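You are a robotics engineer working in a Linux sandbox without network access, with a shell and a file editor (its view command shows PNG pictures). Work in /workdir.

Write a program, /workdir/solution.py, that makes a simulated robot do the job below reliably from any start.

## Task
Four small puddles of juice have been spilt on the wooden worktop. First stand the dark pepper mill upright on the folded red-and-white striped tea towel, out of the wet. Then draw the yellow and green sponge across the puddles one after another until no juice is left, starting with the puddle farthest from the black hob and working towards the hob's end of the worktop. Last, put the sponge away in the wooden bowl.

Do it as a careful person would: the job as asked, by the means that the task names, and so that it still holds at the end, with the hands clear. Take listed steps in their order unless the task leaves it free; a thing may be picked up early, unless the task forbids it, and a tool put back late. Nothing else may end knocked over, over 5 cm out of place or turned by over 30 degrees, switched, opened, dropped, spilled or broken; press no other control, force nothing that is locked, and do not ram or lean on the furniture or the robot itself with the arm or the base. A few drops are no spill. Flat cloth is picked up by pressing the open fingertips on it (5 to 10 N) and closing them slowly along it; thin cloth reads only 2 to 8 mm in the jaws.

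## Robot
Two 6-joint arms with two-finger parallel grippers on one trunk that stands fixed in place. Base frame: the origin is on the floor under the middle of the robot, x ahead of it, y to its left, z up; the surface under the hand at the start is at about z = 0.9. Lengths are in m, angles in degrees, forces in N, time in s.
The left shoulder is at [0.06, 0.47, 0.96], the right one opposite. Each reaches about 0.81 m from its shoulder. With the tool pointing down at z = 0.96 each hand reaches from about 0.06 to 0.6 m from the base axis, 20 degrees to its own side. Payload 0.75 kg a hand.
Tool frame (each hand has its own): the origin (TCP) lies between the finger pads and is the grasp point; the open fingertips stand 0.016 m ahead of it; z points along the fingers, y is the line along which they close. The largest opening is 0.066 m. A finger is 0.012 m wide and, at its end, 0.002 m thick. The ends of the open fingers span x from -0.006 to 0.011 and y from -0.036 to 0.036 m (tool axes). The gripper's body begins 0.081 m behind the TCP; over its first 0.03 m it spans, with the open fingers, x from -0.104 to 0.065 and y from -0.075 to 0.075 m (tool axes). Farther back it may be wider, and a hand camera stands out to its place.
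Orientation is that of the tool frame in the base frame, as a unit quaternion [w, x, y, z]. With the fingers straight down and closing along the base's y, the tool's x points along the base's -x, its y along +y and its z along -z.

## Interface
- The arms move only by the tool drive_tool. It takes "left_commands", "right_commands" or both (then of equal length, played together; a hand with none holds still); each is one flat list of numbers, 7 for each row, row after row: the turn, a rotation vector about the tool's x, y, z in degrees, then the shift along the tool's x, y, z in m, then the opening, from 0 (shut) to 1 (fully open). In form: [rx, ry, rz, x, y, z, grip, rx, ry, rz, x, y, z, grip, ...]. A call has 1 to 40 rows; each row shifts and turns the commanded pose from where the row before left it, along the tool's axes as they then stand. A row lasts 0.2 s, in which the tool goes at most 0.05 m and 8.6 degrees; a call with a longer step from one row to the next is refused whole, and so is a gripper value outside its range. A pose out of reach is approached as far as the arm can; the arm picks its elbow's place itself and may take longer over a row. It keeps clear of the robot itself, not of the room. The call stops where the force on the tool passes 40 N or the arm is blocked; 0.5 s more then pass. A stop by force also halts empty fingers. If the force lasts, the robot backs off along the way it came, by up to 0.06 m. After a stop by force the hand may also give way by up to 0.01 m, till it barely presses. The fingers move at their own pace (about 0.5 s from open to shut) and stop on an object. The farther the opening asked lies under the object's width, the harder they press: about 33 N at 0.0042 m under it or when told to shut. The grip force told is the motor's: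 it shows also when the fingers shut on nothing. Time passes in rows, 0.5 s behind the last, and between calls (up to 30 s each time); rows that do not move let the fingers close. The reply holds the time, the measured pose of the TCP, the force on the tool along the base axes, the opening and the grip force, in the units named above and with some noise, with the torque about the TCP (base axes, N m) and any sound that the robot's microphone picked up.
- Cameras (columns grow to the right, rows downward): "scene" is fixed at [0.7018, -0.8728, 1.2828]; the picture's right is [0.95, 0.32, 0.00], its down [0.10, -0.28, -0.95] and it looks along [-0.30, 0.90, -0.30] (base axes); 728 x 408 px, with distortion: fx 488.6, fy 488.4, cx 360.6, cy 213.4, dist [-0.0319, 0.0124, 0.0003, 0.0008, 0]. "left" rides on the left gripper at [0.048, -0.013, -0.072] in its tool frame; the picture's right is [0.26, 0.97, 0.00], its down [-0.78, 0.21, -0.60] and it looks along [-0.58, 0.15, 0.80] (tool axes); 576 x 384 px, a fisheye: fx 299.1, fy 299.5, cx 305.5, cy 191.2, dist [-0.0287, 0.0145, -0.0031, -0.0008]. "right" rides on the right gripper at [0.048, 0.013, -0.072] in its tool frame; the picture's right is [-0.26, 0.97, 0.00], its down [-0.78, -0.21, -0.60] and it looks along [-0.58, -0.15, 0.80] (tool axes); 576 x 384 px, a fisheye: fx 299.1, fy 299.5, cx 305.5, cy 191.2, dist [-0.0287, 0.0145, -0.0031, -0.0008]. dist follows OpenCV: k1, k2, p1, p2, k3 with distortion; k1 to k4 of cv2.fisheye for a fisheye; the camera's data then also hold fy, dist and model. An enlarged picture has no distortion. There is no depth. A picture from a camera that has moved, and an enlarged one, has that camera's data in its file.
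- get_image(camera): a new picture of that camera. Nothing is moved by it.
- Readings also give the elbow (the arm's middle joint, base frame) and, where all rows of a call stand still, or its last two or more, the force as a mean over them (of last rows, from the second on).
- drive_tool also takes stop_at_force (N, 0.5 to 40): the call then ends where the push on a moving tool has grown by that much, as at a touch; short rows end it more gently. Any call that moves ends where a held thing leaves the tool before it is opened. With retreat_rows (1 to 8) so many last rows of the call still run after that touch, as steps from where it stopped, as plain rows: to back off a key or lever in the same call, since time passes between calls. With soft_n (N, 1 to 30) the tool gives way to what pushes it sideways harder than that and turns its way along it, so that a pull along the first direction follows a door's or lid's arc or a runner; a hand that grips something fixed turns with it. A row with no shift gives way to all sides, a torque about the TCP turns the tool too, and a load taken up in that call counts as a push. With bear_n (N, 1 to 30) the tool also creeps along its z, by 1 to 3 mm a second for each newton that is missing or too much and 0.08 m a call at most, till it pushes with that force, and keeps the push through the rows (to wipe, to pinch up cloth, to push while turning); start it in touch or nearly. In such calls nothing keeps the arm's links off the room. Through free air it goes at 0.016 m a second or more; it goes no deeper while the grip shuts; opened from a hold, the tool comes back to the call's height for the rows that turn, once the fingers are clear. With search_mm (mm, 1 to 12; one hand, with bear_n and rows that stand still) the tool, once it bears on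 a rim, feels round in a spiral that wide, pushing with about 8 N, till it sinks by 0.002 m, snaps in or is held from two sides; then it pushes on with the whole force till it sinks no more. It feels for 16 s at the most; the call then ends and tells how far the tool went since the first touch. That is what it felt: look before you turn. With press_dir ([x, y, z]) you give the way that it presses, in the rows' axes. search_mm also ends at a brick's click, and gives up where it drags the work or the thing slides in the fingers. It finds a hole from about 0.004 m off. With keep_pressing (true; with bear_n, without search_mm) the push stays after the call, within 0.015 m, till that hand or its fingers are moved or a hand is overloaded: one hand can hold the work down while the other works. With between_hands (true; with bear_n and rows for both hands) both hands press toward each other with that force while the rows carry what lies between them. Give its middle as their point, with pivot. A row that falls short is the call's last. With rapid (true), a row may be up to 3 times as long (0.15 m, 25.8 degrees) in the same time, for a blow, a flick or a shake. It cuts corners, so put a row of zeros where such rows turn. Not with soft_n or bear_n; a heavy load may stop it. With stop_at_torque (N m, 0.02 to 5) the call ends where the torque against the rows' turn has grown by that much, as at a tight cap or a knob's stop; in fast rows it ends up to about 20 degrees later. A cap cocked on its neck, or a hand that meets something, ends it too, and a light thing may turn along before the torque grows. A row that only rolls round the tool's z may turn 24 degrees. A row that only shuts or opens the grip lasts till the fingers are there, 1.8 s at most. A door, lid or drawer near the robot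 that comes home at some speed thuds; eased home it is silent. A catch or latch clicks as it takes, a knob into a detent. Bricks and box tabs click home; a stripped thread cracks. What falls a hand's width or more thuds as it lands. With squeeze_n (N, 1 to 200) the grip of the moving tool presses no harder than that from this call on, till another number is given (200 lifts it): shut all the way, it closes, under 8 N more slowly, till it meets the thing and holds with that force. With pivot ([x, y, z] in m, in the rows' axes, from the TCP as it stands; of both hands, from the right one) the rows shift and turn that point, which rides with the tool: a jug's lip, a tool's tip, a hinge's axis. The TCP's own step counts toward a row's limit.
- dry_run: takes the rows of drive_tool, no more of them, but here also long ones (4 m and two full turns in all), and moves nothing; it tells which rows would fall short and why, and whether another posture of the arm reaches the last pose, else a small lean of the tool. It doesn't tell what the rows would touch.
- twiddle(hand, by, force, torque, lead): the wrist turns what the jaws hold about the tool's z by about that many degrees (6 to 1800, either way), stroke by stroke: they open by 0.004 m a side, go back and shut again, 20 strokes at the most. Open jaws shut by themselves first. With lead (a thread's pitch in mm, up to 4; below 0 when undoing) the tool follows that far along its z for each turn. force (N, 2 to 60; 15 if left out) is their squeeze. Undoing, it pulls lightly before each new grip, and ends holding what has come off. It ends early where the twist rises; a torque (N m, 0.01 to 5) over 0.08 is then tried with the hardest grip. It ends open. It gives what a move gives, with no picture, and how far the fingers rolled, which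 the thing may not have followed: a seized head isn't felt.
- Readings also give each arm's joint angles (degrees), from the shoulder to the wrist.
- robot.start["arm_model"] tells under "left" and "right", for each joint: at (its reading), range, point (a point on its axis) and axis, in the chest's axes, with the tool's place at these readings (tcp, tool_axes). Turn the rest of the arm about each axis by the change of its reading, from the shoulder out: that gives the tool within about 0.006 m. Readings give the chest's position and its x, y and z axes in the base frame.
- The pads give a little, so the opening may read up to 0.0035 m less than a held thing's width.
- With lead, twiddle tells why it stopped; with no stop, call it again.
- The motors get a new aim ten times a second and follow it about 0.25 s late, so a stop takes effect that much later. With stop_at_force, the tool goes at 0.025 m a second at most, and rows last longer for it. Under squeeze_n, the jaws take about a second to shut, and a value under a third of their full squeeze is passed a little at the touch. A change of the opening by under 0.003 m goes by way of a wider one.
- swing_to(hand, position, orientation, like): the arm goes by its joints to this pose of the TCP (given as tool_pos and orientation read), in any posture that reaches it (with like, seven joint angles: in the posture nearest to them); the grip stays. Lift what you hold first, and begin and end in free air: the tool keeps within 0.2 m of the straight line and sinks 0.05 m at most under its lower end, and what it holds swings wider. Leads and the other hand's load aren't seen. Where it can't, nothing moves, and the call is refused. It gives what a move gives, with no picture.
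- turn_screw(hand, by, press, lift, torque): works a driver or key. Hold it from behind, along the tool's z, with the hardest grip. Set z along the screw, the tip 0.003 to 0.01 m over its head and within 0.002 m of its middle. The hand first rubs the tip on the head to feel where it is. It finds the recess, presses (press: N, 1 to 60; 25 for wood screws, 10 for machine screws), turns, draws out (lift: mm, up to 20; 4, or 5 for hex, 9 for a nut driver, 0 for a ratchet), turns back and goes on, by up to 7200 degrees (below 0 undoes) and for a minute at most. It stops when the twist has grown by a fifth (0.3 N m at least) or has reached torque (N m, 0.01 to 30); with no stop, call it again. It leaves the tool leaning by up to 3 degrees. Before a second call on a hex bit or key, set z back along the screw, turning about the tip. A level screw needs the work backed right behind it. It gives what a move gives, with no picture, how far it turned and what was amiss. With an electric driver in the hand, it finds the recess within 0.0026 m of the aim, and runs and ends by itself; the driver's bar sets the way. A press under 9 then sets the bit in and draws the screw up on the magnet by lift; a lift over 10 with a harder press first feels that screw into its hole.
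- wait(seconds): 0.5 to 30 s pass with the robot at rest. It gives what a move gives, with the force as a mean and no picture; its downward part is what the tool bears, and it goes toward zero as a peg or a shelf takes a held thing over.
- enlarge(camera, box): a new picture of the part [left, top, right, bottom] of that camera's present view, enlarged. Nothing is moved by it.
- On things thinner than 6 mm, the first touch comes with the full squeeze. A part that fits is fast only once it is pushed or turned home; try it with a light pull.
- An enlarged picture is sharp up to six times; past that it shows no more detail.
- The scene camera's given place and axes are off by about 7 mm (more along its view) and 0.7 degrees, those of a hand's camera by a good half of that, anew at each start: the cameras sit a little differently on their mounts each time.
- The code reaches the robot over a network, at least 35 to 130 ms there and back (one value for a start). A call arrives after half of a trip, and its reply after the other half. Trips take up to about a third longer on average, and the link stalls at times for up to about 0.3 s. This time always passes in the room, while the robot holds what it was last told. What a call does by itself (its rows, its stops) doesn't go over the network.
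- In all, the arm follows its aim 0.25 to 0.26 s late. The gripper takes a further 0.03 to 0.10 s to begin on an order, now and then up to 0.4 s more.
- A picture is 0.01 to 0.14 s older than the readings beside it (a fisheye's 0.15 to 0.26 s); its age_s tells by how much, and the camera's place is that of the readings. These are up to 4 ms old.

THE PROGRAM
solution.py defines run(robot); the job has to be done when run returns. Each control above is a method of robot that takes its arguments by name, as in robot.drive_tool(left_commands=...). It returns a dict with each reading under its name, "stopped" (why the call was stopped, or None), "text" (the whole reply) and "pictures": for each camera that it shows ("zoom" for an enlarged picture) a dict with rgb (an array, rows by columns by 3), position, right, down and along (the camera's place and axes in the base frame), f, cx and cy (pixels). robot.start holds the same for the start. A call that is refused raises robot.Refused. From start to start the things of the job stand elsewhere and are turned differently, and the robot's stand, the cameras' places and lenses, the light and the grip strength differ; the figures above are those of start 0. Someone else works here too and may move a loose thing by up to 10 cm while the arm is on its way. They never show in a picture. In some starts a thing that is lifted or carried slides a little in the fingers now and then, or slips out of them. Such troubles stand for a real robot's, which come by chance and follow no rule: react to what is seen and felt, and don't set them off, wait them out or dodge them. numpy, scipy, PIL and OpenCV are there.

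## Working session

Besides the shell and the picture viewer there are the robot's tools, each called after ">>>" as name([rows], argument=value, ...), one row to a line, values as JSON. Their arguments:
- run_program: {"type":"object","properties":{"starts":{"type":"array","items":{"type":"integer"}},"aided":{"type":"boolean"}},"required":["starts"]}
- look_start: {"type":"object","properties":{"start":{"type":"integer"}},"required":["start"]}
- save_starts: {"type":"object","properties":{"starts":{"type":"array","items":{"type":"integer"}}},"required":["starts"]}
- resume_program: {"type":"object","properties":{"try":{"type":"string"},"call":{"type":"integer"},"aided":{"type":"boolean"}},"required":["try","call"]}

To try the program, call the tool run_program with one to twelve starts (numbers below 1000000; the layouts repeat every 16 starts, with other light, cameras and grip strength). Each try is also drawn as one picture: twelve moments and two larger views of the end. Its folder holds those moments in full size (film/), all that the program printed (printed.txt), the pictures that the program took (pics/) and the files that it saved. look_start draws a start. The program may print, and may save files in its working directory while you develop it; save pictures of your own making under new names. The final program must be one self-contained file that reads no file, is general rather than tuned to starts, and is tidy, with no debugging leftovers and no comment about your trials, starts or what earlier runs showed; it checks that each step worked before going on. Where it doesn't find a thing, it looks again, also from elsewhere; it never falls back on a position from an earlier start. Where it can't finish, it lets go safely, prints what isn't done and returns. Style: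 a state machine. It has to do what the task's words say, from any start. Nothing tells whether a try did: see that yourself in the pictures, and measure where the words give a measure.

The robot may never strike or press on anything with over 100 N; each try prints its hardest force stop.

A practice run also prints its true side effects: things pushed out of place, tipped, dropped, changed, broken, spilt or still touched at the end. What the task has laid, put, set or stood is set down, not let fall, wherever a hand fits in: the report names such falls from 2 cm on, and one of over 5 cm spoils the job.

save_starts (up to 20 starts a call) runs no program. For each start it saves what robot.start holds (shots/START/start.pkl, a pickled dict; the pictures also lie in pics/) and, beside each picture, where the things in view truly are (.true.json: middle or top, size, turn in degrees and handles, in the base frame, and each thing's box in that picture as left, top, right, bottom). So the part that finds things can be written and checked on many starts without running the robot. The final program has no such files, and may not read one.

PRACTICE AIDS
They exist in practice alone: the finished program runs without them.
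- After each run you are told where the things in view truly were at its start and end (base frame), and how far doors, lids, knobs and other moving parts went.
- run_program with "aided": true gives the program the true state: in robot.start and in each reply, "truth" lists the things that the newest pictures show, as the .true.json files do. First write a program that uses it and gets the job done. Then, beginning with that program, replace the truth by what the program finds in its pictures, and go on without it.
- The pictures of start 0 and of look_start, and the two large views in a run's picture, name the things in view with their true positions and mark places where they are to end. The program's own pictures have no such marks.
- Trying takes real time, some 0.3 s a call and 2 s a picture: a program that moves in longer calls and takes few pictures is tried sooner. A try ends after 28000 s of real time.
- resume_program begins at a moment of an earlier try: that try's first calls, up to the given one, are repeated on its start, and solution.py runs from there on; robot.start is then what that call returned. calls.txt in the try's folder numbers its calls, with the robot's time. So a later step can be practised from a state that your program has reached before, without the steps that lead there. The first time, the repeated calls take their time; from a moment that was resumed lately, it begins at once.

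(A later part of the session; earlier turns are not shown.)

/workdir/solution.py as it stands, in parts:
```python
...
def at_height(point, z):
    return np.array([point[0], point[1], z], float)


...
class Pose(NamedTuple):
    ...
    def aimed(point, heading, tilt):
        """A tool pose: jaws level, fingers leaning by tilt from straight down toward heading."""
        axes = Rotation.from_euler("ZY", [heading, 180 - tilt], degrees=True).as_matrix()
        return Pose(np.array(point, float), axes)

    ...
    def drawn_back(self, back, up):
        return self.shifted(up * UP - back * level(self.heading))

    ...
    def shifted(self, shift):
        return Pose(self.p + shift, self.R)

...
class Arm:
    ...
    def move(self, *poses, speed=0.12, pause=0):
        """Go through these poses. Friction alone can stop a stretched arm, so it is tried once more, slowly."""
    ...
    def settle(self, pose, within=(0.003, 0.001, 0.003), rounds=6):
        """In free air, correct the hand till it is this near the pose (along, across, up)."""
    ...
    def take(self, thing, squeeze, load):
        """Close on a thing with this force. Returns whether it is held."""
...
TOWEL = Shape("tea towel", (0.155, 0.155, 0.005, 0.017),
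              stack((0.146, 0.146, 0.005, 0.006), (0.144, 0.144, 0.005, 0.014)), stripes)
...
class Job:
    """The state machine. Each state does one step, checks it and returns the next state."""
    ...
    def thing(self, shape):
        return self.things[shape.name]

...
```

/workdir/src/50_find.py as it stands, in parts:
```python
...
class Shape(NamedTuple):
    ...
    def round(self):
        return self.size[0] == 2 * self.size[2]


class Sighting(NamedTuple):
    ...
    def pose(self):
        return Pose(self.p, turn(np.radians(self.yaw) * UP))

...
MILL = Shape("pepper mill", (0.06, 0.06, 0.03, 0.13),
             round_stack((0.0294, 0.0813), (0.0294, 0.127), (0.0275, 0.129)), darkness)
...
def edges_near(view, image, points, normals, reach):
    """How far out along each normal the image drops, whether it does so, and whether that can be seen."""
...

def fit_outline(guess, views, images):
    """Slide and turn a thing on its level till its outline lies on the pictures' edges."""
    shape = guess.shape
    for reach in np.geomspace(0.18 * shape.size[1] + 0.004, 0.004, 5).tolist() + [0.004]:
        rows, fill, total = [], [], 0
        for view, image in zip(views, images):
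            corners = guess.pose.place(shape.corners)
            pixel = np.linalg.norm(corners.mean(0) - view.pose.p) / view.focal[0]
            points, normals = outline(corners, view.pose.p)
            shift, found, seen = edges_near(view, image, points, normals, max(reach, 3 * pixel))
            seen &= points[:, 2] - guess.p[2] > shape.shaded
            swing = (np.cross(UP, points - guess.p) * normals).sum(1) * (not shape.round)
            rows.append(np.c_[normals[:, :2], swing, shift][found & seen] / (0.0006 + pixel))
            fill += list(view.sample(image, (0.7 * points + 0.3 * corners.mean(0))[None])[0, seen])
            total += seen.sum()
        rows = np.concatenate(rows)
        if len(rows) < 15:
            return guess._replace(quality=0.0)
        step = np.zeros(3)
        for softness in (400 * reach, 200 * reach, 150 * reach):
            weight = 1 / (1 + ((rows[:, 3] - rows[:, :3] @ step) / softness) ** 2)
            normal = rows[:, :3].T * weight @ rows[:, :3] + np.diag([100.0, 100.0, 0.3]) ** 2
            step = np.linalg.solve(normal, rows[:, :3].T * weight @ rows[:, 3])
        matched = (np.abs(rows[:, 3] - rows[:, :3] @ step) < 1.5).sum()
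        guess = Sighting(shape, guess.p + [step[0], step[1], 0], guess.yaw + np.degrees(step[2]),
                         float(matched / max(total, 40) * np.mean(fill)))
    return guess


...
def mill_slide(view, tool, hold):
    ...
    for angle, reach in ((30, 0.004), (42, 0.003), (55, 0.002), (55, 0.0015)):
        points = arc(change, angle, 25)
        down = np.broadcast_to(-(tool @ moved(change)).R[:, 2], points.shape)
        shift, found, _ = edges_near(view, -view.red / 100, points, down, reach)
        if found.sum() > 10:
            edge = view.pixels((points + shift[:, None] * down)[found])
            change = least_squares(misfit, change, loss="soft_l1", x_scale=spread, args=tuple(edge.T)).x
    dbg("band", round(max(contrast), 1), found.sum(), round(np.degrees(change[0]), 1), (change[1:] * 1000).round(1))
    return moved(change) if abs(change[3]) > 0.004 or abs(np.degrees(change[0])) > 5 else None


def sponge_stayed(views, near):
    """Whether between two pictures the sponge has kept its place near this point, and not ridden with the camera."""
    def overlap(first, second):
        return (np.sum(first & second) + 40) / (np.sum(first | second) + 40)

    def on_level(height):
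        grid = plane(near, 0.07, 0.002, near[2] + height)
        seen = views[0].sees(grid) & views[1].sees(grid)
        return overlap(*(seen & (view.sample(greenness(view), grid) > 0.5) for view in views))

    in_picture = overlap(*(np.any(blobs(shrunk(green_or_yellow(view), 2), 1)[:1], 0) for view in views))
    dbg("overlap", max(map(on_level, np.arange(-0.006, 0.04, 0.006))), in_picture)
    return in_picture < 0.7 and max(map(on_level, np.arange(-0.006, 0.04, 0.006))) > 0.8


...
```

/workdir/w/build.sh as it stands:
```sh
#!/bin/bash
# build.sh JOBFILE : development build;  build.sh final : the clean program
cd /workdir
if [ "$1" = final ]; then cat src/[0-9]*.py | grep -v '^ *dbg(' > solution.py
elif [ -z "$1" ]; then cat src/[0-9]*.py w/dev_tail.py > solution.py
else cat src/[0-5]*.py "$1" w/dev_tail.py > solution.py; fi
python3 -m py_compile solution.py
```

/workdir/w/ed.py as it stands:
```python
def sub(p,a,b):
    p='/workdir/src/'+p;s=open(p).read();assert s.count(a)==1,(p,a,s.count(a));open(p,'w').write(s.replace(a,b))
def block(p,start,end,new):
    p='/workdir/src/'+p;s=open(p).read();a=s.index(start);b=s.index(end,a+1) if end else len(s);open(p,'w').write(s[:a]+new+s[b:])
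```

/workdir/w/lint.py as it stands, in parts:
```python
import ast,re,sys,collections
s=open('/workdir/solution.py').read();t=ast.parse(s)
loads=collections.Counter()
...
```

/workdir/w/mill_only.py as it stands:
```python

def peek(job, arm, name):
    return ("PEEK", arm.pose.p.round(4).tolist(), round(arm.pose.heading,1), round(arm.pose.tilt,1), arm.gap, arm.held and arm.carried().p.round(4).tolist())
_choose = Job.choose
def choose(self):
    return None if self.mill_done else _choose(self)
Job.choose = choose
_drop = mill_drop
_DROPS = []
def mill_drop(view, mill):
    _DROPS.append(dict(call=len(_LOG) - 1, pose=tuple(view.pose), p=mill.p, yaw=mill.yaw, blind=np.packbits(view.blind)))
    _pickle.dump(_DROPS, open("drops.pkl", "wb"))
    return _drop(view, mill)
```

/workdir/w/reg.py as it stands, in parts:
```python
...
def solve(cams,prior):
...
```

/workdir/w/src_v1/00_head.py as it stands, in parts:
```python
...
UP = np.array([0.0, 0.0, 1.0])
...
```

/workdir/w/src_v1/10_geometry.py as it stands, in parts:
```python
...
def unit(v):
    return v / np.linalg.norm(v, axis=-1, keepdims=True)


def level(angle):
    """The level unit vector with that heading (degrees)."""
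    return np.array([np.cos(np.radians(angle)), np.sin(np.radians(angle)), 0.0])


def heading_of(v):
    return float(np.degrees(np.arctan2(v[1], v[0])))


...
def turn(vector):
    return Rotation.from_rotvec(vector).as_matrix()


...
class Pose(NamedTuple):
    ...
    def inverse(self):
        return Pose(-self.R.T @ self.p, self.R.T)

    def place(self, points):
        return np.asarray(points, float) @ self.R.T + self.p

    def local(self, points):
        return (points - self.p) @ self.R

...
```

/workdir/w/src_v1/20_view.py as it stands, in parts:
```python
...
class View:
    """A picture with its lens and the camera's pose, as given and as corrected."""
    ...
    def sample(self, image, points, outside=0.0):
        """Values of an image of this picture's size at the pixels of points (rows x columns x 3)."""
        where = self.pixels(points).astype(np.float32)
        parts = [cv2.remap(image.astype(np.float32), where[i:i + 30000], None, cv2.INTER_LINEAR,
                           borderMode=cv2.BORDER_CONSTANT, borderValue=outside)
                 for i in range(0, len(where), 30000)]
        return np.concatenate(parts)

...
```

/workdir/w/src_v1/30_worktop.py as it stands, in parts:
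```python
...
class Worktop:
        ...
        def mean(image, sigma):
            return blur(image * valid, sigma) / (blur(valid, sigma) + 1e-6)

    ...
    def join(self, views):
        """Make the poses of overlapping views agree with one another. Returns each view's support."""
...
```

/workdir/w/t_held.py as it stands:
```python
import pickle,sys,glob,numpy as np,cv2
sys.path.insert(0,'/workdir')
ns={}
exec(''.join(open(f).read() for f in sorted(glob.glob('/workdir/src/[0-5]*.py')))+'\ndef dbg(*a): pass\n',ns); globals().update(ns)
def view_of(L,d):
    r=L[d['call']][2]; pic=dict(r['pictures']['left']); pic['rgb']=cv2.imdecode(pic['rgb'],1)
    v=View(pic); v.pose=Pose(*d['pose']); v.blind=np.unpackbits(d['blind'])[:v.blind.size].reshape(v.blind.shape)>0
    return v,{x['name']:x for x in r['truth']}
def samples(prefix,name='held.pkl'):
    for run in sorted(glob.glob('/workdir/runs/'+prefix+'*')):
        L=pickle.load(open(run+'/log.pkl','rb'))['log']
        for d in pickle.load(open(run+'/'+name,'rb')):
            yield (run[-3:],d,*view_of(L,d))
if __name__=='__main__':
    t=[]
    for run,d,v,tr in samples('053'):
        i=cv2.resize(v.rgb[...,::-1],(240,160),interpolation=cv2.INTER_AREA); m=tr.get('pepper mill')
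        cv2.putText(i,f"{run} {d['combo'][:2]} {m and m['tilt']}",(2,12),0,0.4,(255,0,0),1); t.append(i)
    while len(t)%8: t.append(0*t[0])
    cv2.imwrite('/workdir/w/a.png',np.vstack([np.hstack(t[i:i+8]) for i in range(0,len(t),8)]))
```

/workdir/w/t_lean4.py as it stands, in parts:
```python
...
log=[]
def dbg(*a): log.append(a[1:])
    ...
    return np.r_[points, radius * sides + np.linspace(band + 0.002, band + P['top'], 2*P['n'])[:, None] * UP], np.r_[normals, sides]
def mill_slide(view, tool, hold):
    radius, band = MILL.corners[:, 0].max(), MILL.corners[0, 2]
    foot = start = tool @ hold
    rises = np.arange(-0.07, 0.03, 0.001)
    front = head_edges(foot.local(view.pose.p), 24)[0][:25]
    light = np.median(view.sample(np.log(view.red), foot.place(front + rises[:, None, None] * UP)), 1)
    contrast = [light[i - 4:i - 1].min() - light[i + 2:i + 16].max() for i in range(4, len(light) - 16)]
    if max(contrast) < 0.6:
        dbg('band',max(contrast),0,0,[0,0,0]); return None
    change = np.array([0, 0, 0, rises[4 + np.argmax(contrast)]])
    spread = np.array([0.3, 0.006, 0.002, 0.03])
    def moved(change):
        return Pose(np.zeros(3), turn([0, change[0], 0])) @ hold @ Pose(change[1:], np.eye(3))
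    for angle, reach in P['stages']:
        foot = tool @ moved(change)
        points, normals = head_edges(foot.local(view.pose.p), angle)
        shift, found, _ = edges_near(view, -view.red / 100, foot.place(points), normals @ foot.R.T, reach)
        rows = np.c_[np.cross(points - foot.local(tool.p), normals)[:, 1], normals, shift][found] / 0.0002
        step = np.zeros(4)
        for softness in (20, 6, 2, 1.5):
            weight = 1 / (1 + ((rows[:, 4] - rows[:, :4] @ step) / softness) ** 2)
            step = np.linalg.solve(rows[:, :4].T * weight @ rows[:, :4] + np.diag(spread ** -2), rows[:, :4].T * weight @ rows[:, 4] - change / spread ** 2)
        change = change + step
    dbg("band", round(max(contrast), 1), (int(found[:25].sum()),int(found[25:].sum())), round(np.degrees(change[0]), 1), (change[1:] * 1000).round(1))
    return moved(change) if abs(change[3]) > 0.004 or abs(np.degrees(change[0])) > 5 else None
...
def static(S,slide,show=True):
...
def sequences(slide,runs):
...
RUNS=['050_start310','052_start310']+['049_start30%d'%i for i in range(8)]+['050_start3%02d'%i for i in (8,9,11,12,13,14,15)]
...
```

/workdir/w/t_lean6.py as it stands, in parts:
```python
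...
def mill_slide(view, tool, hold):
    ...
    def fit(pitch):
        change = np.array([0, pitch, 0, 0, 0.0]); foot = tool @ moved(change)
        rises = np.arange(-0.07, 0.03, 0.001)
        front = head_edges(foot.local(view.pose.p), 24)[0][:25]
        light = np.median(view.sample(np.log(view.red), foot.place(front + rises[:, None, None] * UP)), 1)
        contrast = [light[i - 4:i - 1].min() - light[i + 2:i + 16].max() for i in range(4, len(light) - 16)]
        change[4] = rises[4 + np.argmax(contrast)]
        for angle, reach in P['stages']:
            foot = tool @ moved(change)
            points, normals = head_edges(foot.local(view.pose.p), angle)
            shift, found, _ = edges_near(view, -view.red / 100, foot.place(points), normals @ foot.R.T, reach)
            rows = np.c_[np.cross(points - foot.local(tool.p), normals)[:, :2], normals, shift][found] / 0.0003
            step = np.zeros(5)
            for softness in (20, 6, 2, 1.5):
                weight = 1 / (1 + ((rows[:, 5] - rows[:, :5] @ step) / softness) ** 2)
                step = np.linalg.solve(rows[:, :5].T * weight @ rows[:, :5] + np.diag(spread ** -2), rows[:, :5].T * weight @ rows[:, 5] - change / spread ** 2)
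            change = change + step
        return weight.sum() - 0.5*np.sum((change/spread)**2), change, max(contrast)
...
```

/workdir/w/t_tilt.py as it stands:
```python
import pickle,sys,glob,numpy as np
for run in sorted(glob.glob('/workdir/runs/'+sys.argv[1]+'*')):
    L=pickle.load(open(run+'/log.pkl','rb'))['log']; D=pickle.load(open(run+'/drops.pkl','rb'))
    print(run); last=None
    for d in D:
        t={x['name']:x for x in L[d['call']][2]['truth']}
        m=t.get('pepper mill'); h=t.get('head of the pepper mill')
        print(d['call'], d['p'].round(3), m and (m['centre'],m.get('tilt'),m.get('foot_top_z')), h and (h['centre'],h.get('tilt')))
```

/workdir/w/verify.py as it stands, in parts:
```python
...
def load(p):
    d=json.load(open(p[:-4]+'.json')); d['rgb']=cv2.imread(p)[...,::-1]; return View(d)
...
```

```bash
cd /workdir/w && cat > /tmp/p.py <<'EOF'
from ed import sub, block
block('50_find.py', 'def mill_slide(', 'def sponge_stayed(', '''def band_edge(eye, angle):
    """The near side of the edge between the mill's bright band and black head, and its normals as seen from eye."""
    rim = np.array([level(heading_of(eye) + part) for part in np.linspace(-angle, angle, 25)])
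    points = 0.0297 * rim + MILL.corners[0, 2] * UP
    return points, unit(np.cross(points - eye, np.cross(UP, rim))) * -1


def mill_slide(view, tool, hold):
    """The held mill's pose in the tool's frame if it has slid or swung from this one, else None.

    The place of the band's edge tells how high the mill hangs, and its curve how it leans.
    """
    spread = np.array([0.04, 0.3, 0.008, 0.002, 0.03])     # of its turn about x and y and of its shift
    foot, rises = tool @ hold, np.arange(-0.07, 0.03, 0.001)
    side = band_edge(foot.local(view.pose.p), 24)[0] + rises[:, None, None] * UP
    light = np.median(view.sample(np.log(view.red), foot.place(side)), 1)
    contrast = [light[i - 4:i - 1].min() - light[i + 2:i + 16].max() for i in range(4, len(light) - 16)]
    if max(contrast) < 0.6:
        dbg("band", max(contrast), 0, 0, [0, 0, 0])
        return None
    change, pivot = np.array([0, 0, 0, 0, rises[4 + np.argmax(contrast)]]), foot.local(tool.p)

    def moved():
        swing = turn([*change[:2], 0])
        return hold @ Pose(pivot + swing @ (change[2:] - pivot), swing)

    for angle, reach in [(30, 0.004), (42, 0.004)] + [(55, 0.003)] * 3 + [(55, 0.002)] * 8:
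        foot = tool @ moved()
        points, normals = band_edge(foot.local(view.pose.p), angle)
        shift, found, _ = edges_near(view, -view.red / 100, foot.place(points), normals @ foot.R.T, reach)
        slopes = np.c_[np.cross(points - foot.local(tool.p), normals)[:, :2], normals]
        change += robust_step(np.c_[slopes, shift][found] / 0.0003, (20, 6, 2, 1.5), spread, change)
    dbg("band", round(max(contrast), 1), found.sum(), round(np.degrees(change[1]), 1), (change[2:] * 1000).round(1))
    return moved() if abs(change[4]) > 0.004 or abs(np.degrees(change[1])) > 5 else None


''')
sub('50_find.py','unit(np.cross(points - eye, np.cross(UP, rim))) * -1','unit(np.cross(points - eye, np.cross(rim, UP)))')
sub('50_find.py','def fit_outline(','''def robust_step(rows, softnesses, spread, taken=0.0):
    """The step that best meets rows of slopes and misses, outliers aside, and keeps all steps within their spread."""
    slopes, misses, step = rows[:, :-1], rows[:, -1], np.zeros(len(spread))
    for softness in softnesses:
        weighted = slopes.T / (1 + ((misses - slopes @ step) / softness) ** 2)
        step = np.linalg.solve(weighted @ slopes + np.diag(spread ** -2), weighted @ misses - taken / spread ** 2)
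    return step


def fit_outline(''')
block('50_find.py','        step = np.zeros(3)\n','        matched =','''        step = robust_step(rows, (400 * reach, 200 * reach, 150 * reach), np.array([0.01, 0.01, 1 / 0.3]))
''')
EOF
PYTHONPATH=. python3 /tmp/p.py; cat > t_lean8.py <<'EOF'
import t_lean4, t_held, time
from t_lean4 import static, sequences, RUNS, log
from t_held import *
t_held.ns['dbg']=lambda *a: log.append(a[1:])
print(band_edge(np.array([0.09,0,0.1]),50)[1][[0,12]], band_edge(np.array([0.07,0,0.05]),50)[1][[0,12]])
S=list(samples('053')); t=time.time()
static(S,mill_slide); print(time.time()-t); sequences(mill_slide,RUNS)
EOF
python3 t_lean8.py
```

```text
[[-0.35566832  0.423869    0.83296765]
 [-0.29619993  0.          0.95512596]] [[ 0.57752194 -0.68826385  0.43904588]
 [ 0.61339777  0.          0.78977413]]
300 (0.08, 50, -0.004) 0 -8.3 18.6 1.9 0 0.0 [0. 0. 0.]
300 (0.085, 36, 0) 0 5.9 22.8 1.8 0 0.0 [0. 0. 0.]
300 (0.1, 42, 0) 1 -8.2 43.1 1.7 2 0.2 [ 0.  -0.  -0.1]
300 (0.105, 55, -0.006) 0 -13.2 44.8 1.7 0 0.0 [0. 0. 0.]
300 (0.108, 28, -0.004) 3 10.1 71.4 5.0 9 -0.1 [1.9 0.4 0.8]
300 (0.11, 18, 0) 4 -33.0 25.0 -0.0030412674 0 0 [0, 0, 0]
303 (0.08, 50, -0.004) 0 -8.1 18.2 1.9 0 -0.0 [0. 0. 0.]
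303 (0.085, 36, 0) 0 5.9 21.9 1.9 0 0.0 [0. 0. 0.]
303 (0.1, 42, 0) 0 -0.3 35.8 1.8 0 0.0 [0. 0. 0.]
303 (0.105, 55, -0.006) 0 -13.2 44.9 1.7 0 0.0 [0. 0. 0.]
308 (0.08, 50, -0.004) 0 -8.3 18.4 1.8 0 0.0 [0. 0. 0.]
308 (0.085, 36, 0) 0 5.8 21.9 1.7 0 0.0 [0. 0. 0.]
308 (0.1, 42, 0) 0 -0.1 37.6 1.7 0 0.0 [0. 0. 0.]
308 (0.105, 55, -0.006) 0 -13.1 44.5 1.8 0 0.0 [0. 0. 0.]
308 (0.108, 28, -0.004) 2 15.2 -24.8 1.5 21 -0.1 [ 0.2 -0.  -0.3]
311 (0.08, 50, -0.004) 0 -8.4 19.0 1.8 0 0.0 [0. 0. 0.]
311 (0.085, 36, 0) 0 5.4 23.4 1.7 0 0.0 [0. 0. 0.]
311 (0.1, 42, 0) 0 -0.2 37.6 1.6 1 0.3 [0.  0.  3.8]
311 (0.105, 55, -0.006) 0 -13.4 45.5 1.7 2 4.3 [0.2 0.1 2.4]
311 (0.11, 18, 0) 2 -0.7 -12.3 1.1 7 2.7 [ 1.5 -0.  -0.1]
314 (0.08, 50, -0.004) 0 -8.1 18.2 1.9 0 0.0 [0. 0. 0.]
314 (0.085, 36, 0) 0 5.8 22.8 1.8 0 0.0 [0. 0. 0.]
314 (0.1, 42, 0) 0 -0.1 37.6 1.7 1 0.3 [ 0.  -0.   2.2]
314 (0.105, 55, -0.006) 0 -13.2 45.1 1.7 1 0.1 [0.  0.  1.2]
314 (0.11, 18, 0) 3 4.8 -15.1 1.3 19 -0.4 [-0.1  0.1 -0.2]
315 (0.08, 50, -0.004) 1 -9.2 13.8 1.8 1 0.0 [0. 0. 0.]
315 (0.085, 36, 0) 0 5.5 23.8 1.7 0 0.0 [0. 0. 0.]
315 (0.1, 42, 0) 0 -0.2 37.7 1.6 0 0.0 [0. 0. 0.]
315 (0.11, 18, 0) 1 -8.4 -17.5 0.8 9 0.1 [ 0.5  0.2 -1.5]
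[-2.4 21.8] [ 8.4 22.5] [33.  71.4]
2.685073137283325
310 0/0 0/0 0/0 0/0 0/0 0/0 0/0 0/0 -0/0 -0/0 -0/0 0/0 0/0 0/0 0/0 0/0 0
310 *-8/10 0/-0 0/-0 0/-0 0/-0 0/-0 0/-0 0/0 -0/0 0/-0 -0/0 -0/0 -0/0 -0/0 -0/0 -0/0 24
300 *52/-31 *-8/6 0/0 0/0 0/0 0/0 0/0 0/0 0/0 -2/-0 0/0 0
301 0/0 0/0 0/0 0/0 0/0 0/0 0/0 0/0 0/0 0/0 0/0 0/0 0/0 0
302 *11/-38 0/0 0/0 0/0 0/0 0/0 0/0 0/0 0/0 0/0 0/0 0/0 0/0 0/0 0
303 *2/-9 -0/0 -0/0 -0/0 -0/0 -0/0 -0/0 -0/0 -0/0 0/0 0/0 *-3/-32 5
304 2/-4 0/-4 0/-3 1/-4 *2/-4 1/-0 1/-0 1/-0 1/-0 1/-0 1/-0 18
305 1/2 -0/2 0/0 0/0 0/0 0/0 -0/2 -0/2 -1/2 -0/2 -2/2 2
306 0/0 0/0 0/0 0/0 0/0 0/0 0/0 0/0 0/0 0/0 0/0 0/0 0/0 0/0 0/0 0
307 0/1 *-1/-10 *12/-11 0/0 0/0 0/0 0/0 0/0 0/0 0/0 0/0 0/0 0/0 0
308 0/1 0/1 0/1 0/1 0/1 0/1 0/1 *16/-37 0/0 0/0 0/0 0/0 0/0 0/0 0
309 *-4/-13 0/-1 *9/-5 1/-3 *2/15 *8/-36 0/0 0/0 0/0 0/0 0/0 0/0 0
311 0/1 0/1 0/1 0/0 0/0 0/0 0/0 0/0 0/0 0/0 0/0 0
312 *-4/-13 *55/-20 0/0 0/0 0/0 0/0 0/0 0/0 0/0 0/0 0/0 0
313 *1/-6 0/-0 0/0 0/-0 0/-0 0/-0 0/-0 0/-0 0/-0 0/-0 0/-0 0/0 22
314 0/0 0/0 0/0 0/0 0/0 0/0 0/0 0/0 0/0 0/0 0/0 0/0 0/0 0/0 0/0 0
315 -0/-1 4/-2 *-12/2 *30/-27 0/0 0/0 0/0 0/0 0/0 0/0 0/0 0/0 0/0 0
```

```bash
cd /workdir/w && cat > /tmp/p.py <<'EOF'
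from ed import sub, block
sub('50_find.py','unit(np.cross(points - eye, np.cross(rim, UP)))','unit(np.cross(points - eye, np.cross(UP, rim)))')
sub('50_find.py','''    change, pivot = np.array([0, 0, 0, 0, rises[4 + np.argmax(contrast)]]), foot.local(tool.p)

    def moved():
''','''    change = rough = np.array([0, 0, 0, 0, rises[4 + np.argmax(contrast)]])
    pivot = foot.local(tool.p)

    def moved(change):
''')
sub('50_find.py','foot = tool @ moved()','foot = tool @ moved(change)')
sub('50_find.py','''        change += robust_step(np.c_[slopes, shift][found] / 0.0003, (20, 6, 2, 1.5), spread, change)
''','''        change = change + robust_step(np.c_[slopes, shift][found] / 0.0003, (20, 6, 2, 1.5), spread, change)
    if np.mean(found & (np.abs(shift) < 0.0005)) < 0.6:
        change = rough
''')
sub('50_find.py','return moved() if','return moved(change) if')
sub('50_find.py','round(max(contrast), 1), found.sum()','round(max(contrast), 1), np.mean(found & (np.abs(shift) < 0.0005))')
EOF
PYTHONPATH=. python3 /tmp/p.py; python3 t_lean8.py
```

```text
[[ 0.35566832 -0.423869   -0.83296765]
 [ 0.29619993  0.         -0.95512596]] [[-0.57752194  0.68826385 -0.43904588]
 [-0.61339777  0.         -0.78977413]]
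315 (0.063, 42, 0) 1 0.4 -0.7 1.8 1.0 0.5 [ 0.2  0.3 -0.2]
[0.2 0.4] [0.9 1.2] [2.7 3.4]
2.8161277770996094
310 *0/-34 *-16/12 -2/1 -0/0 -2/2 -2/2 -3/2 -0/0 -1/0 -0/0 1/-1 -3/2 -2/2 -3/3 -2/2 -3/2 1.0
310 *0/-47 *-9/10 -1/1 -1/1 1/-1 1/-1 -0/0 0/-0 0/-0 -0/0 -0/0 -0/0 -1/1 0/0 1/-0 0/0 1.0
300 -1/2 -1/2 -1/2 -1/2 -1/2 -0/2 -0/2 -0/2 -1/2 -1/2 -1/2 1.0
301 0/-0 0/-1 0/-1 0/-1 0/-1 0/-1 0/-1 0/-1 0/-1 0/-1 0/-1 0/-1 0/-1 0.96
302 -1/4 *-2/4 1/-0 1/-0 1/-0 1/-0 1/-0 1/-0 1/-0 0/-0 1/-0 1/-0 0/-0 0/-0 0.92
303 *-2/5 0/-0 0/-0 0/-0 0/-0 0/-0 0/-0 0/-0 0/-0 -0/0 -0/0 0/-0 1.0
304 *-4/10 -0/0 -0/0 -0/-0 -0/-0 1/-1 1/-0 -0/0 -1/0 1/-0 -0/-0 0.88
305 0/-3 0/-3 0/-4 0/-3 -0/-3 -0/-3 -0/-3 -0/-3 -0/-3 -0/-3 0/-3 1.0
306 1/-2 1/-2 0/-2 0/-2 0/-2 0/-2 0/-2 0/-2 0/-2 0/-2 0/-2 0/-2 0/-2 0/-2 0/-1 0.96
307 -0/-0 -0/-0 -0/-0 -0/-0 -0/-0 -0/-0 -0/-0 -0/-0 -0/-0 -0/-0 -0/-0 -0/-0 -0/-0 1.0
308 -2/1 -2/1 -2/1 -3/2 -2/1 -2/1 -2/1 -2/1 -2/1 -2/1 -3/1 -4/2 -4/2 -4/2 0.92
309 -4/-2 -3/-2 -4/-2 -4/-2 -3/-2 -3/-2 -4/-2 -4/-2 -4/-2 -4/-2 -4/-2 -4/-2 0.8
311 -1/0 -1/0 -1/0 -1/0 -1/0 -1/0 -1/0 -1/0 -1/0 -1/0 -1/0 0.92
312 -1/0 -1/0 -1/0 -1/0 -2/0 0/-1 -0/-0 0/-1 -2/1 0/-1 0/-1 0.84
313 *-1/7 -1/0 -0/0 -1/0 -1/0 -1/0 -1/0 -0/0 -1/0 -1/0 -0/0 -1/0 0.96
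314 -1/-1 -1/-1 -1/-1 -1/-0 -1/-0 -1/-1 -1/-0 -1/-0 -1/-0 -1/-0 -2/-0 -2/-0 -1/-0 -2/-0 -1/-0 0.84
315 0/1 0/1 0/1 0/1 0/1 0/1 0/1 0/1 0/1 0/1 0/1 0/1 0/1 1.0
```

```bash
cd /workdir/w && cat > t_lean9.py <<'EOF'
import t_lean4, t_held, time, json, os
from t_lean4 import log, nominal
from t_held import *
t_held.ns['dbg']=lambda *a: log.append(a[1:])
for run in ('050_start310','052_start310'):
    out=[]
    for p in sorted(glob.glob(f'/workdir/runs/{run}/pics/*left.json')):
        j=json.load(open(p))
        if not(45<int(os.path.basename(p)[:3])<87 and j['position'][2]<1.09): continue
        j['rgb']=cv2.imread(p[:-5]+'.png')[...,::-1]; v=View(j)
        right=unit(np.array([0.26,0.97,0])); along=unit(np.array([-0.58,0.15,0.80])); u,_,w=np.linalg.svd(np.array([right,np.cross(along,right),along]).T)
        tool=v.pose@Pose(np.array([0.048,-0.013,-0.072]),u@w).inverse()
        h=mill_slide(v,tool,nominal); out.append('%.0f/%.0f/%.0f(%.1f)'%(log[-1][2],log[-1][3][0],log[-1][3][2],log[-1][1]))
    print(' '.join(out))
EOF
python3 t_lean9.py
```

```text
0/0/-34(0.4) -17/-8/-21(1.0) -17/-8/-21(1.0) -18/-9/-20(1.0) -17/-9/-20(1.0) -19/-9/-19(1.0) -19/-9/-20(1.0) -17/-8/-22(1.0) -17/-8/-21(1.0) -16/-8/-22(1.0) -18/-9/-20(1.0) -18/-9/-20(1.0) -18/-9/-20(1.0) -18/-9/-20(1.0) -18/-8/-20(1.0) -19/-9/-19(1.0)
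0/0/-47(0.0) -12/-11/-35(1.0) -7/-18/-28(0.7) -11/-10/-36(1.0) -8/-9/-38(1.0) -8/-9/-38(1.0) -9/-10/-37(1.0) -9/-9/-38(1.0) -9/-9/-38(1.0) -10/-10/-37(1.0) -10/-10/-37(1.0) -10/-10/-37(1.0) -10/-10/-37(1.0) -9/-9/-38(1.0) -8/-9/-38(1.0) -8/-9/-38(1.0)
```

```bash
cd /workdir && cat > w/mill_inj.py <<'EOF'

_grip = Job.grip_mill
def grip_mill(self):
    arm = self.left
    key = round(self.thing(TOWEL).p[0] * 100)
    h, tilt = {31: (0.1, 58), 32: (0.1, 58), 33: (0.105, 22), 34: (0.105, 22), 40: (0.105, 26), 46: (0.09, 56), 47: (0.09, 56)}.get(key, (None, None))
    if h is None or self.visits[self.carry_mill]: return _grip(self)
    base, mill = self.plan, self.thing(MILL)
    g = Pose.aimed(at_height(mill.p, mill.p[2] + h) + 0.004 * level(base.heading), base.heading, tilt)
    arm.move(g.shifted(-0.06 * g.R[:, 2] + 0.01 * UP), speed=0.08); arm.settle(g.shifted(-0.06 * g.R[:, 2] + 0.01 * UP))
    arm.move(g, speed=0.05, pause=1)
    arm.take(mill, 200, 0.15)
    arm.move(g.drawn_back(0, 0.02), Pose(g.drawn_back(0.01, 0.02).p, base.R), speed=0.05, pause=2)
    arm.hold = Pose.aimed(np.array([-0.001, 0, 0.063]), 0, base.tilt).inverse()
    dbg("INJECTED", h, tilt)
    return self.carry_mill
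Job.grip_mill = grip_mill
EOF
w/build.sh && cat w/mill_only.py w/mill_inj.py >> solution.py && python3 - <<'EOF'
s=open('/workdir/solution.py').read()
s=s.replace('_drop = mill_drop','_drop = mill_slide').replace('def mill_drop(view, mill):','def mill_slide(view, tool, hold):').replace('p=mill.p, yaw=mill.yaw, blind','p=(tool@hold).p, blind').replace('return _drop(view, mill)','return _drop(view, tool, hold)')
open('/workdir/solution.py','w').write(s)
s=open('/workdir/w/mill_only.py').read()
s=s.replace('_drop = mill_drop','_drop = mill_slide').replace('def mill_drop(view, mill):','def mill_slide(view, tool, hold):').replace('p=mill.p, yaw=mill.yaw, blind','p=(tool@hold).p, blind').replace('return _drop(view, mill)','return _drop(view, tool, hold)')
open('/workdir/w/mill_only.py','w').write(s)
s=open('/workdir/w/t_tilt.py').read()
s=s[:s.index("        print(d['call']")]+"        print(m and '%d:%d/%.0f(%.0f)'%(d['call'],m['tilt'],(m['foot_top_z'][0]-.9)*1000,(d['p'][2]-.9)*1000),end=' ')\n    print()\n    print(';'.join(l.strip() for l in open(run+'/notes.txt') if any(k in l for k in ('INJ','STOP','SETB','down','Error')))[-420:], open(run+'/notes.txt').read().count('== carry_mill'))\n"
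open('/workdir/w/t_tilt.py','w').write(s)
EOF
python3 -m py_compile solution.py
```

```text
(no output)
```

>>> run_program(starts=[310,306,314,312,305], aided=true)

```text
start 310: the program ran to its end; ended at 149 s after 95 calls; force stops 0; side effects: none; picture: runs/054_start310/film.png
truly, at the start (base frame, m): pepper mill middle [0.632, 0.172, 0.937], turned -40.0 degrees; folded tea towel middle [0.355, 0.323, 0.908], turned -15.0 degrees; sponge middle [0.64, 0.052, 0.916]; wooden bowl middle [0.618, -0.358, 0.931], turned -88.0 degrees
truly, at the end (base frame, m): pepper mill middle [0.362, 0.317, 0.954], turned -42.0 degrees; folded tea towel middle [0.355, 0.323, 0.908], turned -15.0 degrees; sponge middle [0.64, 0.052, 0.916]; wooden bowl middle [0.618, -0.358, 0.931], turned -88.0 degrees; head of the pepper mill middle [0.362, 0.317, 1.021], turned to 6.4 degrees (shut 0.0, open 360.0); tied bunch of rosemary middle [0.709, 0.223, 1.055], turned -89.0 degrees
truly, parts that move: kitchen scale tare button slides from 0 (shut) to 2 (open) mm: -0 at the start, -0 to -0 on the way, -0 at the end; head of the pepper mill turns from 0 (shut) to 360 (open) degrees: 0 at the start, 0 to 6.4 on the way, 6.4 at the end
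Not done: not all juice is wiped up; the sponge is not in the bowl.

start 306: the program ran to its end; ended at 145 s after 82 calls; force stops 0; side effects: none; picture: runs/054_start306/film.png
truly, at the start (base frame, m): pepper mill middle [0.582, 0.272, 0.937], turned -40.0 degrees; folded tea towel middle [0.314, 0.436, 0.908], turned 119.0 degrees; sponge middle [0.534, 0.118, 0.916]; wooden bowl middle [0.508, -0.27, 0.931], turned 150.0 degrees; kitchen scale tare button middle [0.534, -0.525, 0.919], slid to -0.0 (shut 0.0, open 0.002); kitchen scale middle [0.62, -0.47, 0.909], turned -90.0 degrees; ramekin middle [0.57, -0.66, 0.923], turned -90.0 degrees
truly, at the end (base frame, m): pepper mill middle [0.314, 0.435, 0.954], turned -14.0 degrees; folded tea towel middle [0.314, 0.436, 0.908], turned 119.0 degrees; sponge middle [0.534, 0.118, 0.916]; wooden bowl middle [0.508, -0.27, 0.931], turned 150.0 degrees; head of the pepper mill middle [0.314, 0.435, 1.021], turned to -8.1 degrees (shut 0.0, open 360.0); tied bunch of rosemary middle [0.659, 0.323, 1.055], turned -89.0 degrees
truly, parts that move: kitchen scale tare button slides from 0 (shut) to 2 (open) mm: -0 at the start, -0 to -0 on the way, -0 at the end; head of the pepper mill turns from 0 (shut) to 360 (open) degrees: 0 at the start, -8.1 to 0.6 on the way, -8.1 at the end
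Not done: not all juice is wiped up; the sponge is not in the bowl.

start 314: the program ran to its end; ended at 141 s after 85 calls; force stops 0; side effects: none; picture: runs/054_start314/film.png
truly, at the start (base frame, m): pepper mill middle [0.582, 0.222, 0.937], turned -40.0 degrees; folded tea towel middle [0.335, 0.4, 0.908], turned -99.0 degrees; sponge middle [0.541, -0.086, 0.916]; wooden bowl middle [0.489, -0.314, 0.931], turned 101.0 degrees
truly, at the end (base frame, m): pepper mill middle [0.341, 0.399, 0.954], turned -23.0 degrees; folded tea towel middle [0.335, 0.4, 0.908], turned -99.0 degrees; sponge middle [0.541, -0.086, 0.916]; wooden bowl middle [0.489, -0.314, 0.931], turned 101.0 degrees; head of the pepper mill middle [0.341, 0.399, 1.021], turned to -4.6 degrees (shut 0.0, open 360.0); tied bunch of rosemary middle [0.659, 0.273, 1.055], turned -89.0 degrees
truly, parts that move: head of the pepper mill turns from 0 (shut) to 360 (open) degrees: 0 at the start, -4.6 to 0.1 on the way, -4.6 at the end; kitchen scale tare button slides from 0 (shut) to 2 (open) mm: -0 at the start, -0 to -0 on the way, -0 at the end
Not done: not all juice is wiped up; the sponge is not in the bowl.

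start 312: the program ran to its end; ended at 139 s after 77 calls; force stops 0; side effects: none; picture: runs/054_start312/film.png
truly, at the start (base frame, m): pepper mill middle [0.582, 0.122, 0.937], turned -40.0 degrees; folded tea towel middle [0.401, 0.2, 0.908], turned 118.0 degrees; sponge middle [0.622, -0.183, 0.916]; wooden bowl middle [0.575, -0.37, 0.931], turned -173.0 degrees; head of the pepper mill middle [0.582, 0.122, 1.004], turned to 0.0 degrees (shut 0.0, open 360.0)
truly, at the end (base frame, m): pepper mill middle [0.401, 0.198, 0.954], turned -46.0 degrees; folded tea towel middle [0.401, 0.2, 0.908], turned 118.0 degrees; sponge middle [0.622, -0.183, 0.916]; wooden bowl middle [0.575, -0.37, 0.931], turned -173.0 degrees; head of the pepper mill middle [0.401, 0.198, 1.021], turned to 0.9 degrees (shut 0.0, open 360.0); tied bunch of rosemary middle [0.659, 0.174, 1.055], turned -90.0 degrees; faceted glass middle [0.672, 0.163, 0.948], turned -40.0 degrees
truly, parts that move: head of the pepper mill turns from 0 (shut) to 360 (open) degrees: 0 at the start, 0 to 0.9 on the way, 0.9 at the end; kitchen scale tare button slides from 0 (shut) to 2 (open) mm: -0 at the start, -0 to -0 on the way, -0 at the end
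Not done: not all juice is wiped up; the sponge is not in the bowl.

start 305: the program ran to its end; ended at 137 s after 76 calls; force stops 0; side effects: none; picture: runs/054_start305/film.png
truly, at the start (base frame, m): pepper mill middle [0.632, 0.172, 0.937], turned -40.0 degrees; folded tea towel middle [0.466, 0.298, 0.908], turned -144.0 degrees; sponge middle [0.607, -0.064, 0.916]; wooden bowl middle [0.625, -0.279, 0.931], turned 102.0 degrees
truly, at the end (base frame, m): pepper mill middle [0.469, 0.3, 0.954], turned -56.0 degrees; folded tea towel middle [0.466, 0.298, 0.908], turned -144.0 degrees; sponge middle [0.607, -0.064, 0.916]; wooden bowl middle [0.625, -0.279, 0.931], turned 102.0 degrees; head of the pepper mill middle [0.469, 0.3, 1.021], turned to 2.1 degrees (shut 0.0, open 360.0); tied bunch of rosemary middle [0.709, 0.223, 1.055], turned -89.0 degrees; faceted glass middle [0.722, 0.213, 0.948], turned -40.0 degrees
truly, parts that move: kitchen scale tare button slides from 0 (shut) to 2 (open) mm: -0 at the start, -0 to -0 on the way, -0 at the end; head of the pepper mill turns from 0 (shut) to 360 (open) degrees: 0 at the start, 0 to 2.1 on the way, 2.1 at the end
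Not done: not all juice is wiped up; the sponge is not in the bowl.
```

```bash
cd /workdir && python3 w/t_tilt.py 054
```

```text
/workdir/runs/054_start305
37:14/4(37) 39:14/36(44) 41:13/35(42) 43:11/37(43) 45:9/38(43) 47:7/39(42) 49:5/40(42) 51:3/42(43) 53:2/43(43) 55:0/44(42) 59:0/44(42) 
[36] INJECTED 0.09 56;[61] down -0.018 -0.0003;[62] down -0.015 -0.0001;[63] down -0.012 -0.0002;[64] down -0.009 0.0006;[65] down -0.006 -0.0002;[66] down -0.003 -0.0004;[67] down -0.0 -0.0003;[68] down 0.003 0.001;[69] down 0.006 0.0038;[70] down 0.009 0.0068 2
/workdir/runs/054_start306
37:17/-3(40) 39:17/32(44) 41:15/31(43) 43:14/32(43) 45:13/33(43) 47:11/34(43) 49:10/35(44) 51:9/35(43) 53:7/35(42) 55:6/36(43) 57:4/37(43) 59:3/37(42) 61:2/38(43) 63:0/38(43) 67:0/37(43) 
[36] INJECTED 0.1 58;[69] down -0.018 0.0024;[70] down -0.015 0.0019;[71] down -0.012 0.0015;[72] down -0.009 0.0009;[73] down -0.006 0.0017;[74] down -0.003 0.0017;[75] down -0.0 0.0039;[76] down 0.003 0.0068 2
/workdir/runs/054_start310
39:0/46(45) 41:0/43(43) 43:0/44(43) 45:1/44(43) 47:2/37(43) 49:2/36(42) 51:3/43(43) 53:2/41(41) 55:2/42(42) 57:1/41(42) 59:0/42(42) 61:0/38(42) 63:1/36(41) 65:1/37(41) 67:2/35(40) 71:2/35(40) 73:2/44(44) 75:1/41(41) 79:1/41(41) 
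[81] down -0.018 0.0005;[82] down -0.015 -0.0001;[83] down -0.012 -0.0002;[84] down -0.009 -0.0007;[85] down -0.006 0.0005;[86] down -0.003 0.0003;[87] down -0.0 -0.0001;[88] down 0.003 0.0025;[89] down 0.006 0.0053 3
/workdir/runs/054_start312
37:15/-1(38) 39:16/38(45) 41:14/36(42) 43:12/37(42) 45:11/37(42) 47:9/37(42) 49:8/39(42) 51:6/40(42) 53:5/40(42) 55:3/41(41) 57:2/42(42) 61:2/42(42) 
[36] INJECTED 0.105 26;[63] down -0.018 -0.0007;[64] down -0.015 -0.001;[65] down -0.012 -0.0018;[66] down -0.009 -0.0021;[67] down -0.006 -0.0019;[68] down -0.003 -0.0013;[69] down -0.0 -0.0009;[70] down 0.003 0.0016;[71] down 0.006 0.0046 2
/workdir/runs/054_start314
37:18/-3(43) 39:19/33(45) 41:17/30(41) 43:16/31(41) 45:14/33(42) 47:13/33(41) 49:11/34(42) 51:10/35(41) 53:8/36(42) 55:7/38(43) 57:5/38(42) 59:4/39(42) 61:3/39(42) 63:1/40(42) 65:1/40(42) 69:1/39(42) 
[36] INJECTED 0.105 22;[71] down -0.018 0.0018;[72] down -0.015 0.0004;[73] down -0.012 0.0005;[74] down -0.009 0.0005;[75] down -0.006 0.0004;[76] down -0.003 0.0002;[77] down -0.0 0.0008;[78] down 0.003 0.0038;[79] down 0.006 0.0068 2
```

```bash
cd /workdir && w/build.sh final && python3 w/lint.py && awk 'length>120' solution.py | wc -l; grep -c -i "dbg\|peek\|truth\|open(\|pickle" solution.py; sed -n '/^def band_edge/,/^def sponge_stayed/p' solution.py; cp solution.py w/final_v2.py; md5sum solution.py
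```

```text
blank runs [] trailing ws 0
0
0
def band_edge(eye, angle):
    """The near side of the edge between the mill's bright band and black head, and its normals as seen from eye."""
    rim = np.array([level(heading_of(eye) + part) for part in np.linspace(-angle, angle, 25)])
    points = 0.0297 * rim + MILL.corners[0, 2] * UP
    return points, unit(np.cross(points - eye, np.cross(UP, rim)))


def mill_slide(view, tool, hold):
    """The held mill's pose in the tool's frame if it has slid or swung from this one, else None.

    The place of the band's edge tells how high the mill hangs, and its curve how it leans.
    """
    spread = np.array([0.04, 0.3, 0.008, 0.002, 0.03])     # of its turn about x and y and of its shift
    foot, rises = tool @ hold, np.arange(-0.07, 0.03, 0.001)
    side = band_edge(foot.local(view.pose.p), 24)[0] + rises[:, None, None] * UP
    light = np.median(view.sample(np.log(view.red), foot.place(side)), 1)
    contrast = [light[i - 4:i - 1].min() - light[i + 2:i + 16].max() for i in range(4, len(light) - 16)]
    if max(contrast) < 0.6:
        return None
    change = rough = np.array([0, 0, 0, 0, rises[4 + np.argmax(contrast)]])
    pivot = foot.local(tool.p)

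    def moved(change):
        swing = turn([*change[:2], 0])
        return hold @ Pose(pivot + swing @ (change[2:] - pivot), swing)

    for angle, reach in [(30, 0.004), (42, 0.004)] + [(55, 0.003)] * 3 + [(55, 0.002)] * 8:
        foot = tool @ moved(change)
        points, normals = band_edge(foot.local(view.pose.p), angle)
        shift, found, _ = edges_near(view, -view.red / 100, foot.place(points), normals @ foot.R.T, reach)
        slopes = np.c_[np.cross(points - foot.local(tool.p), normals)[:, :2], normals]
        change = change + robust_step(np.c_[slopes, shift][found] / 0.0003, (20, 6, 2, 1.5), spread, change)
    if np.mean(found & (np.abs(shift) < 0.0005)) < 0.6:
        change = rough
    return moved(change) if abs(change[4]) > 0.004 or abs(np.degrees(change[1])) > 5 else None


def sponge_stayed(views, near):
0c484f2a0c5dbb5c06ff6f55c38e3d6e  solution.py
```

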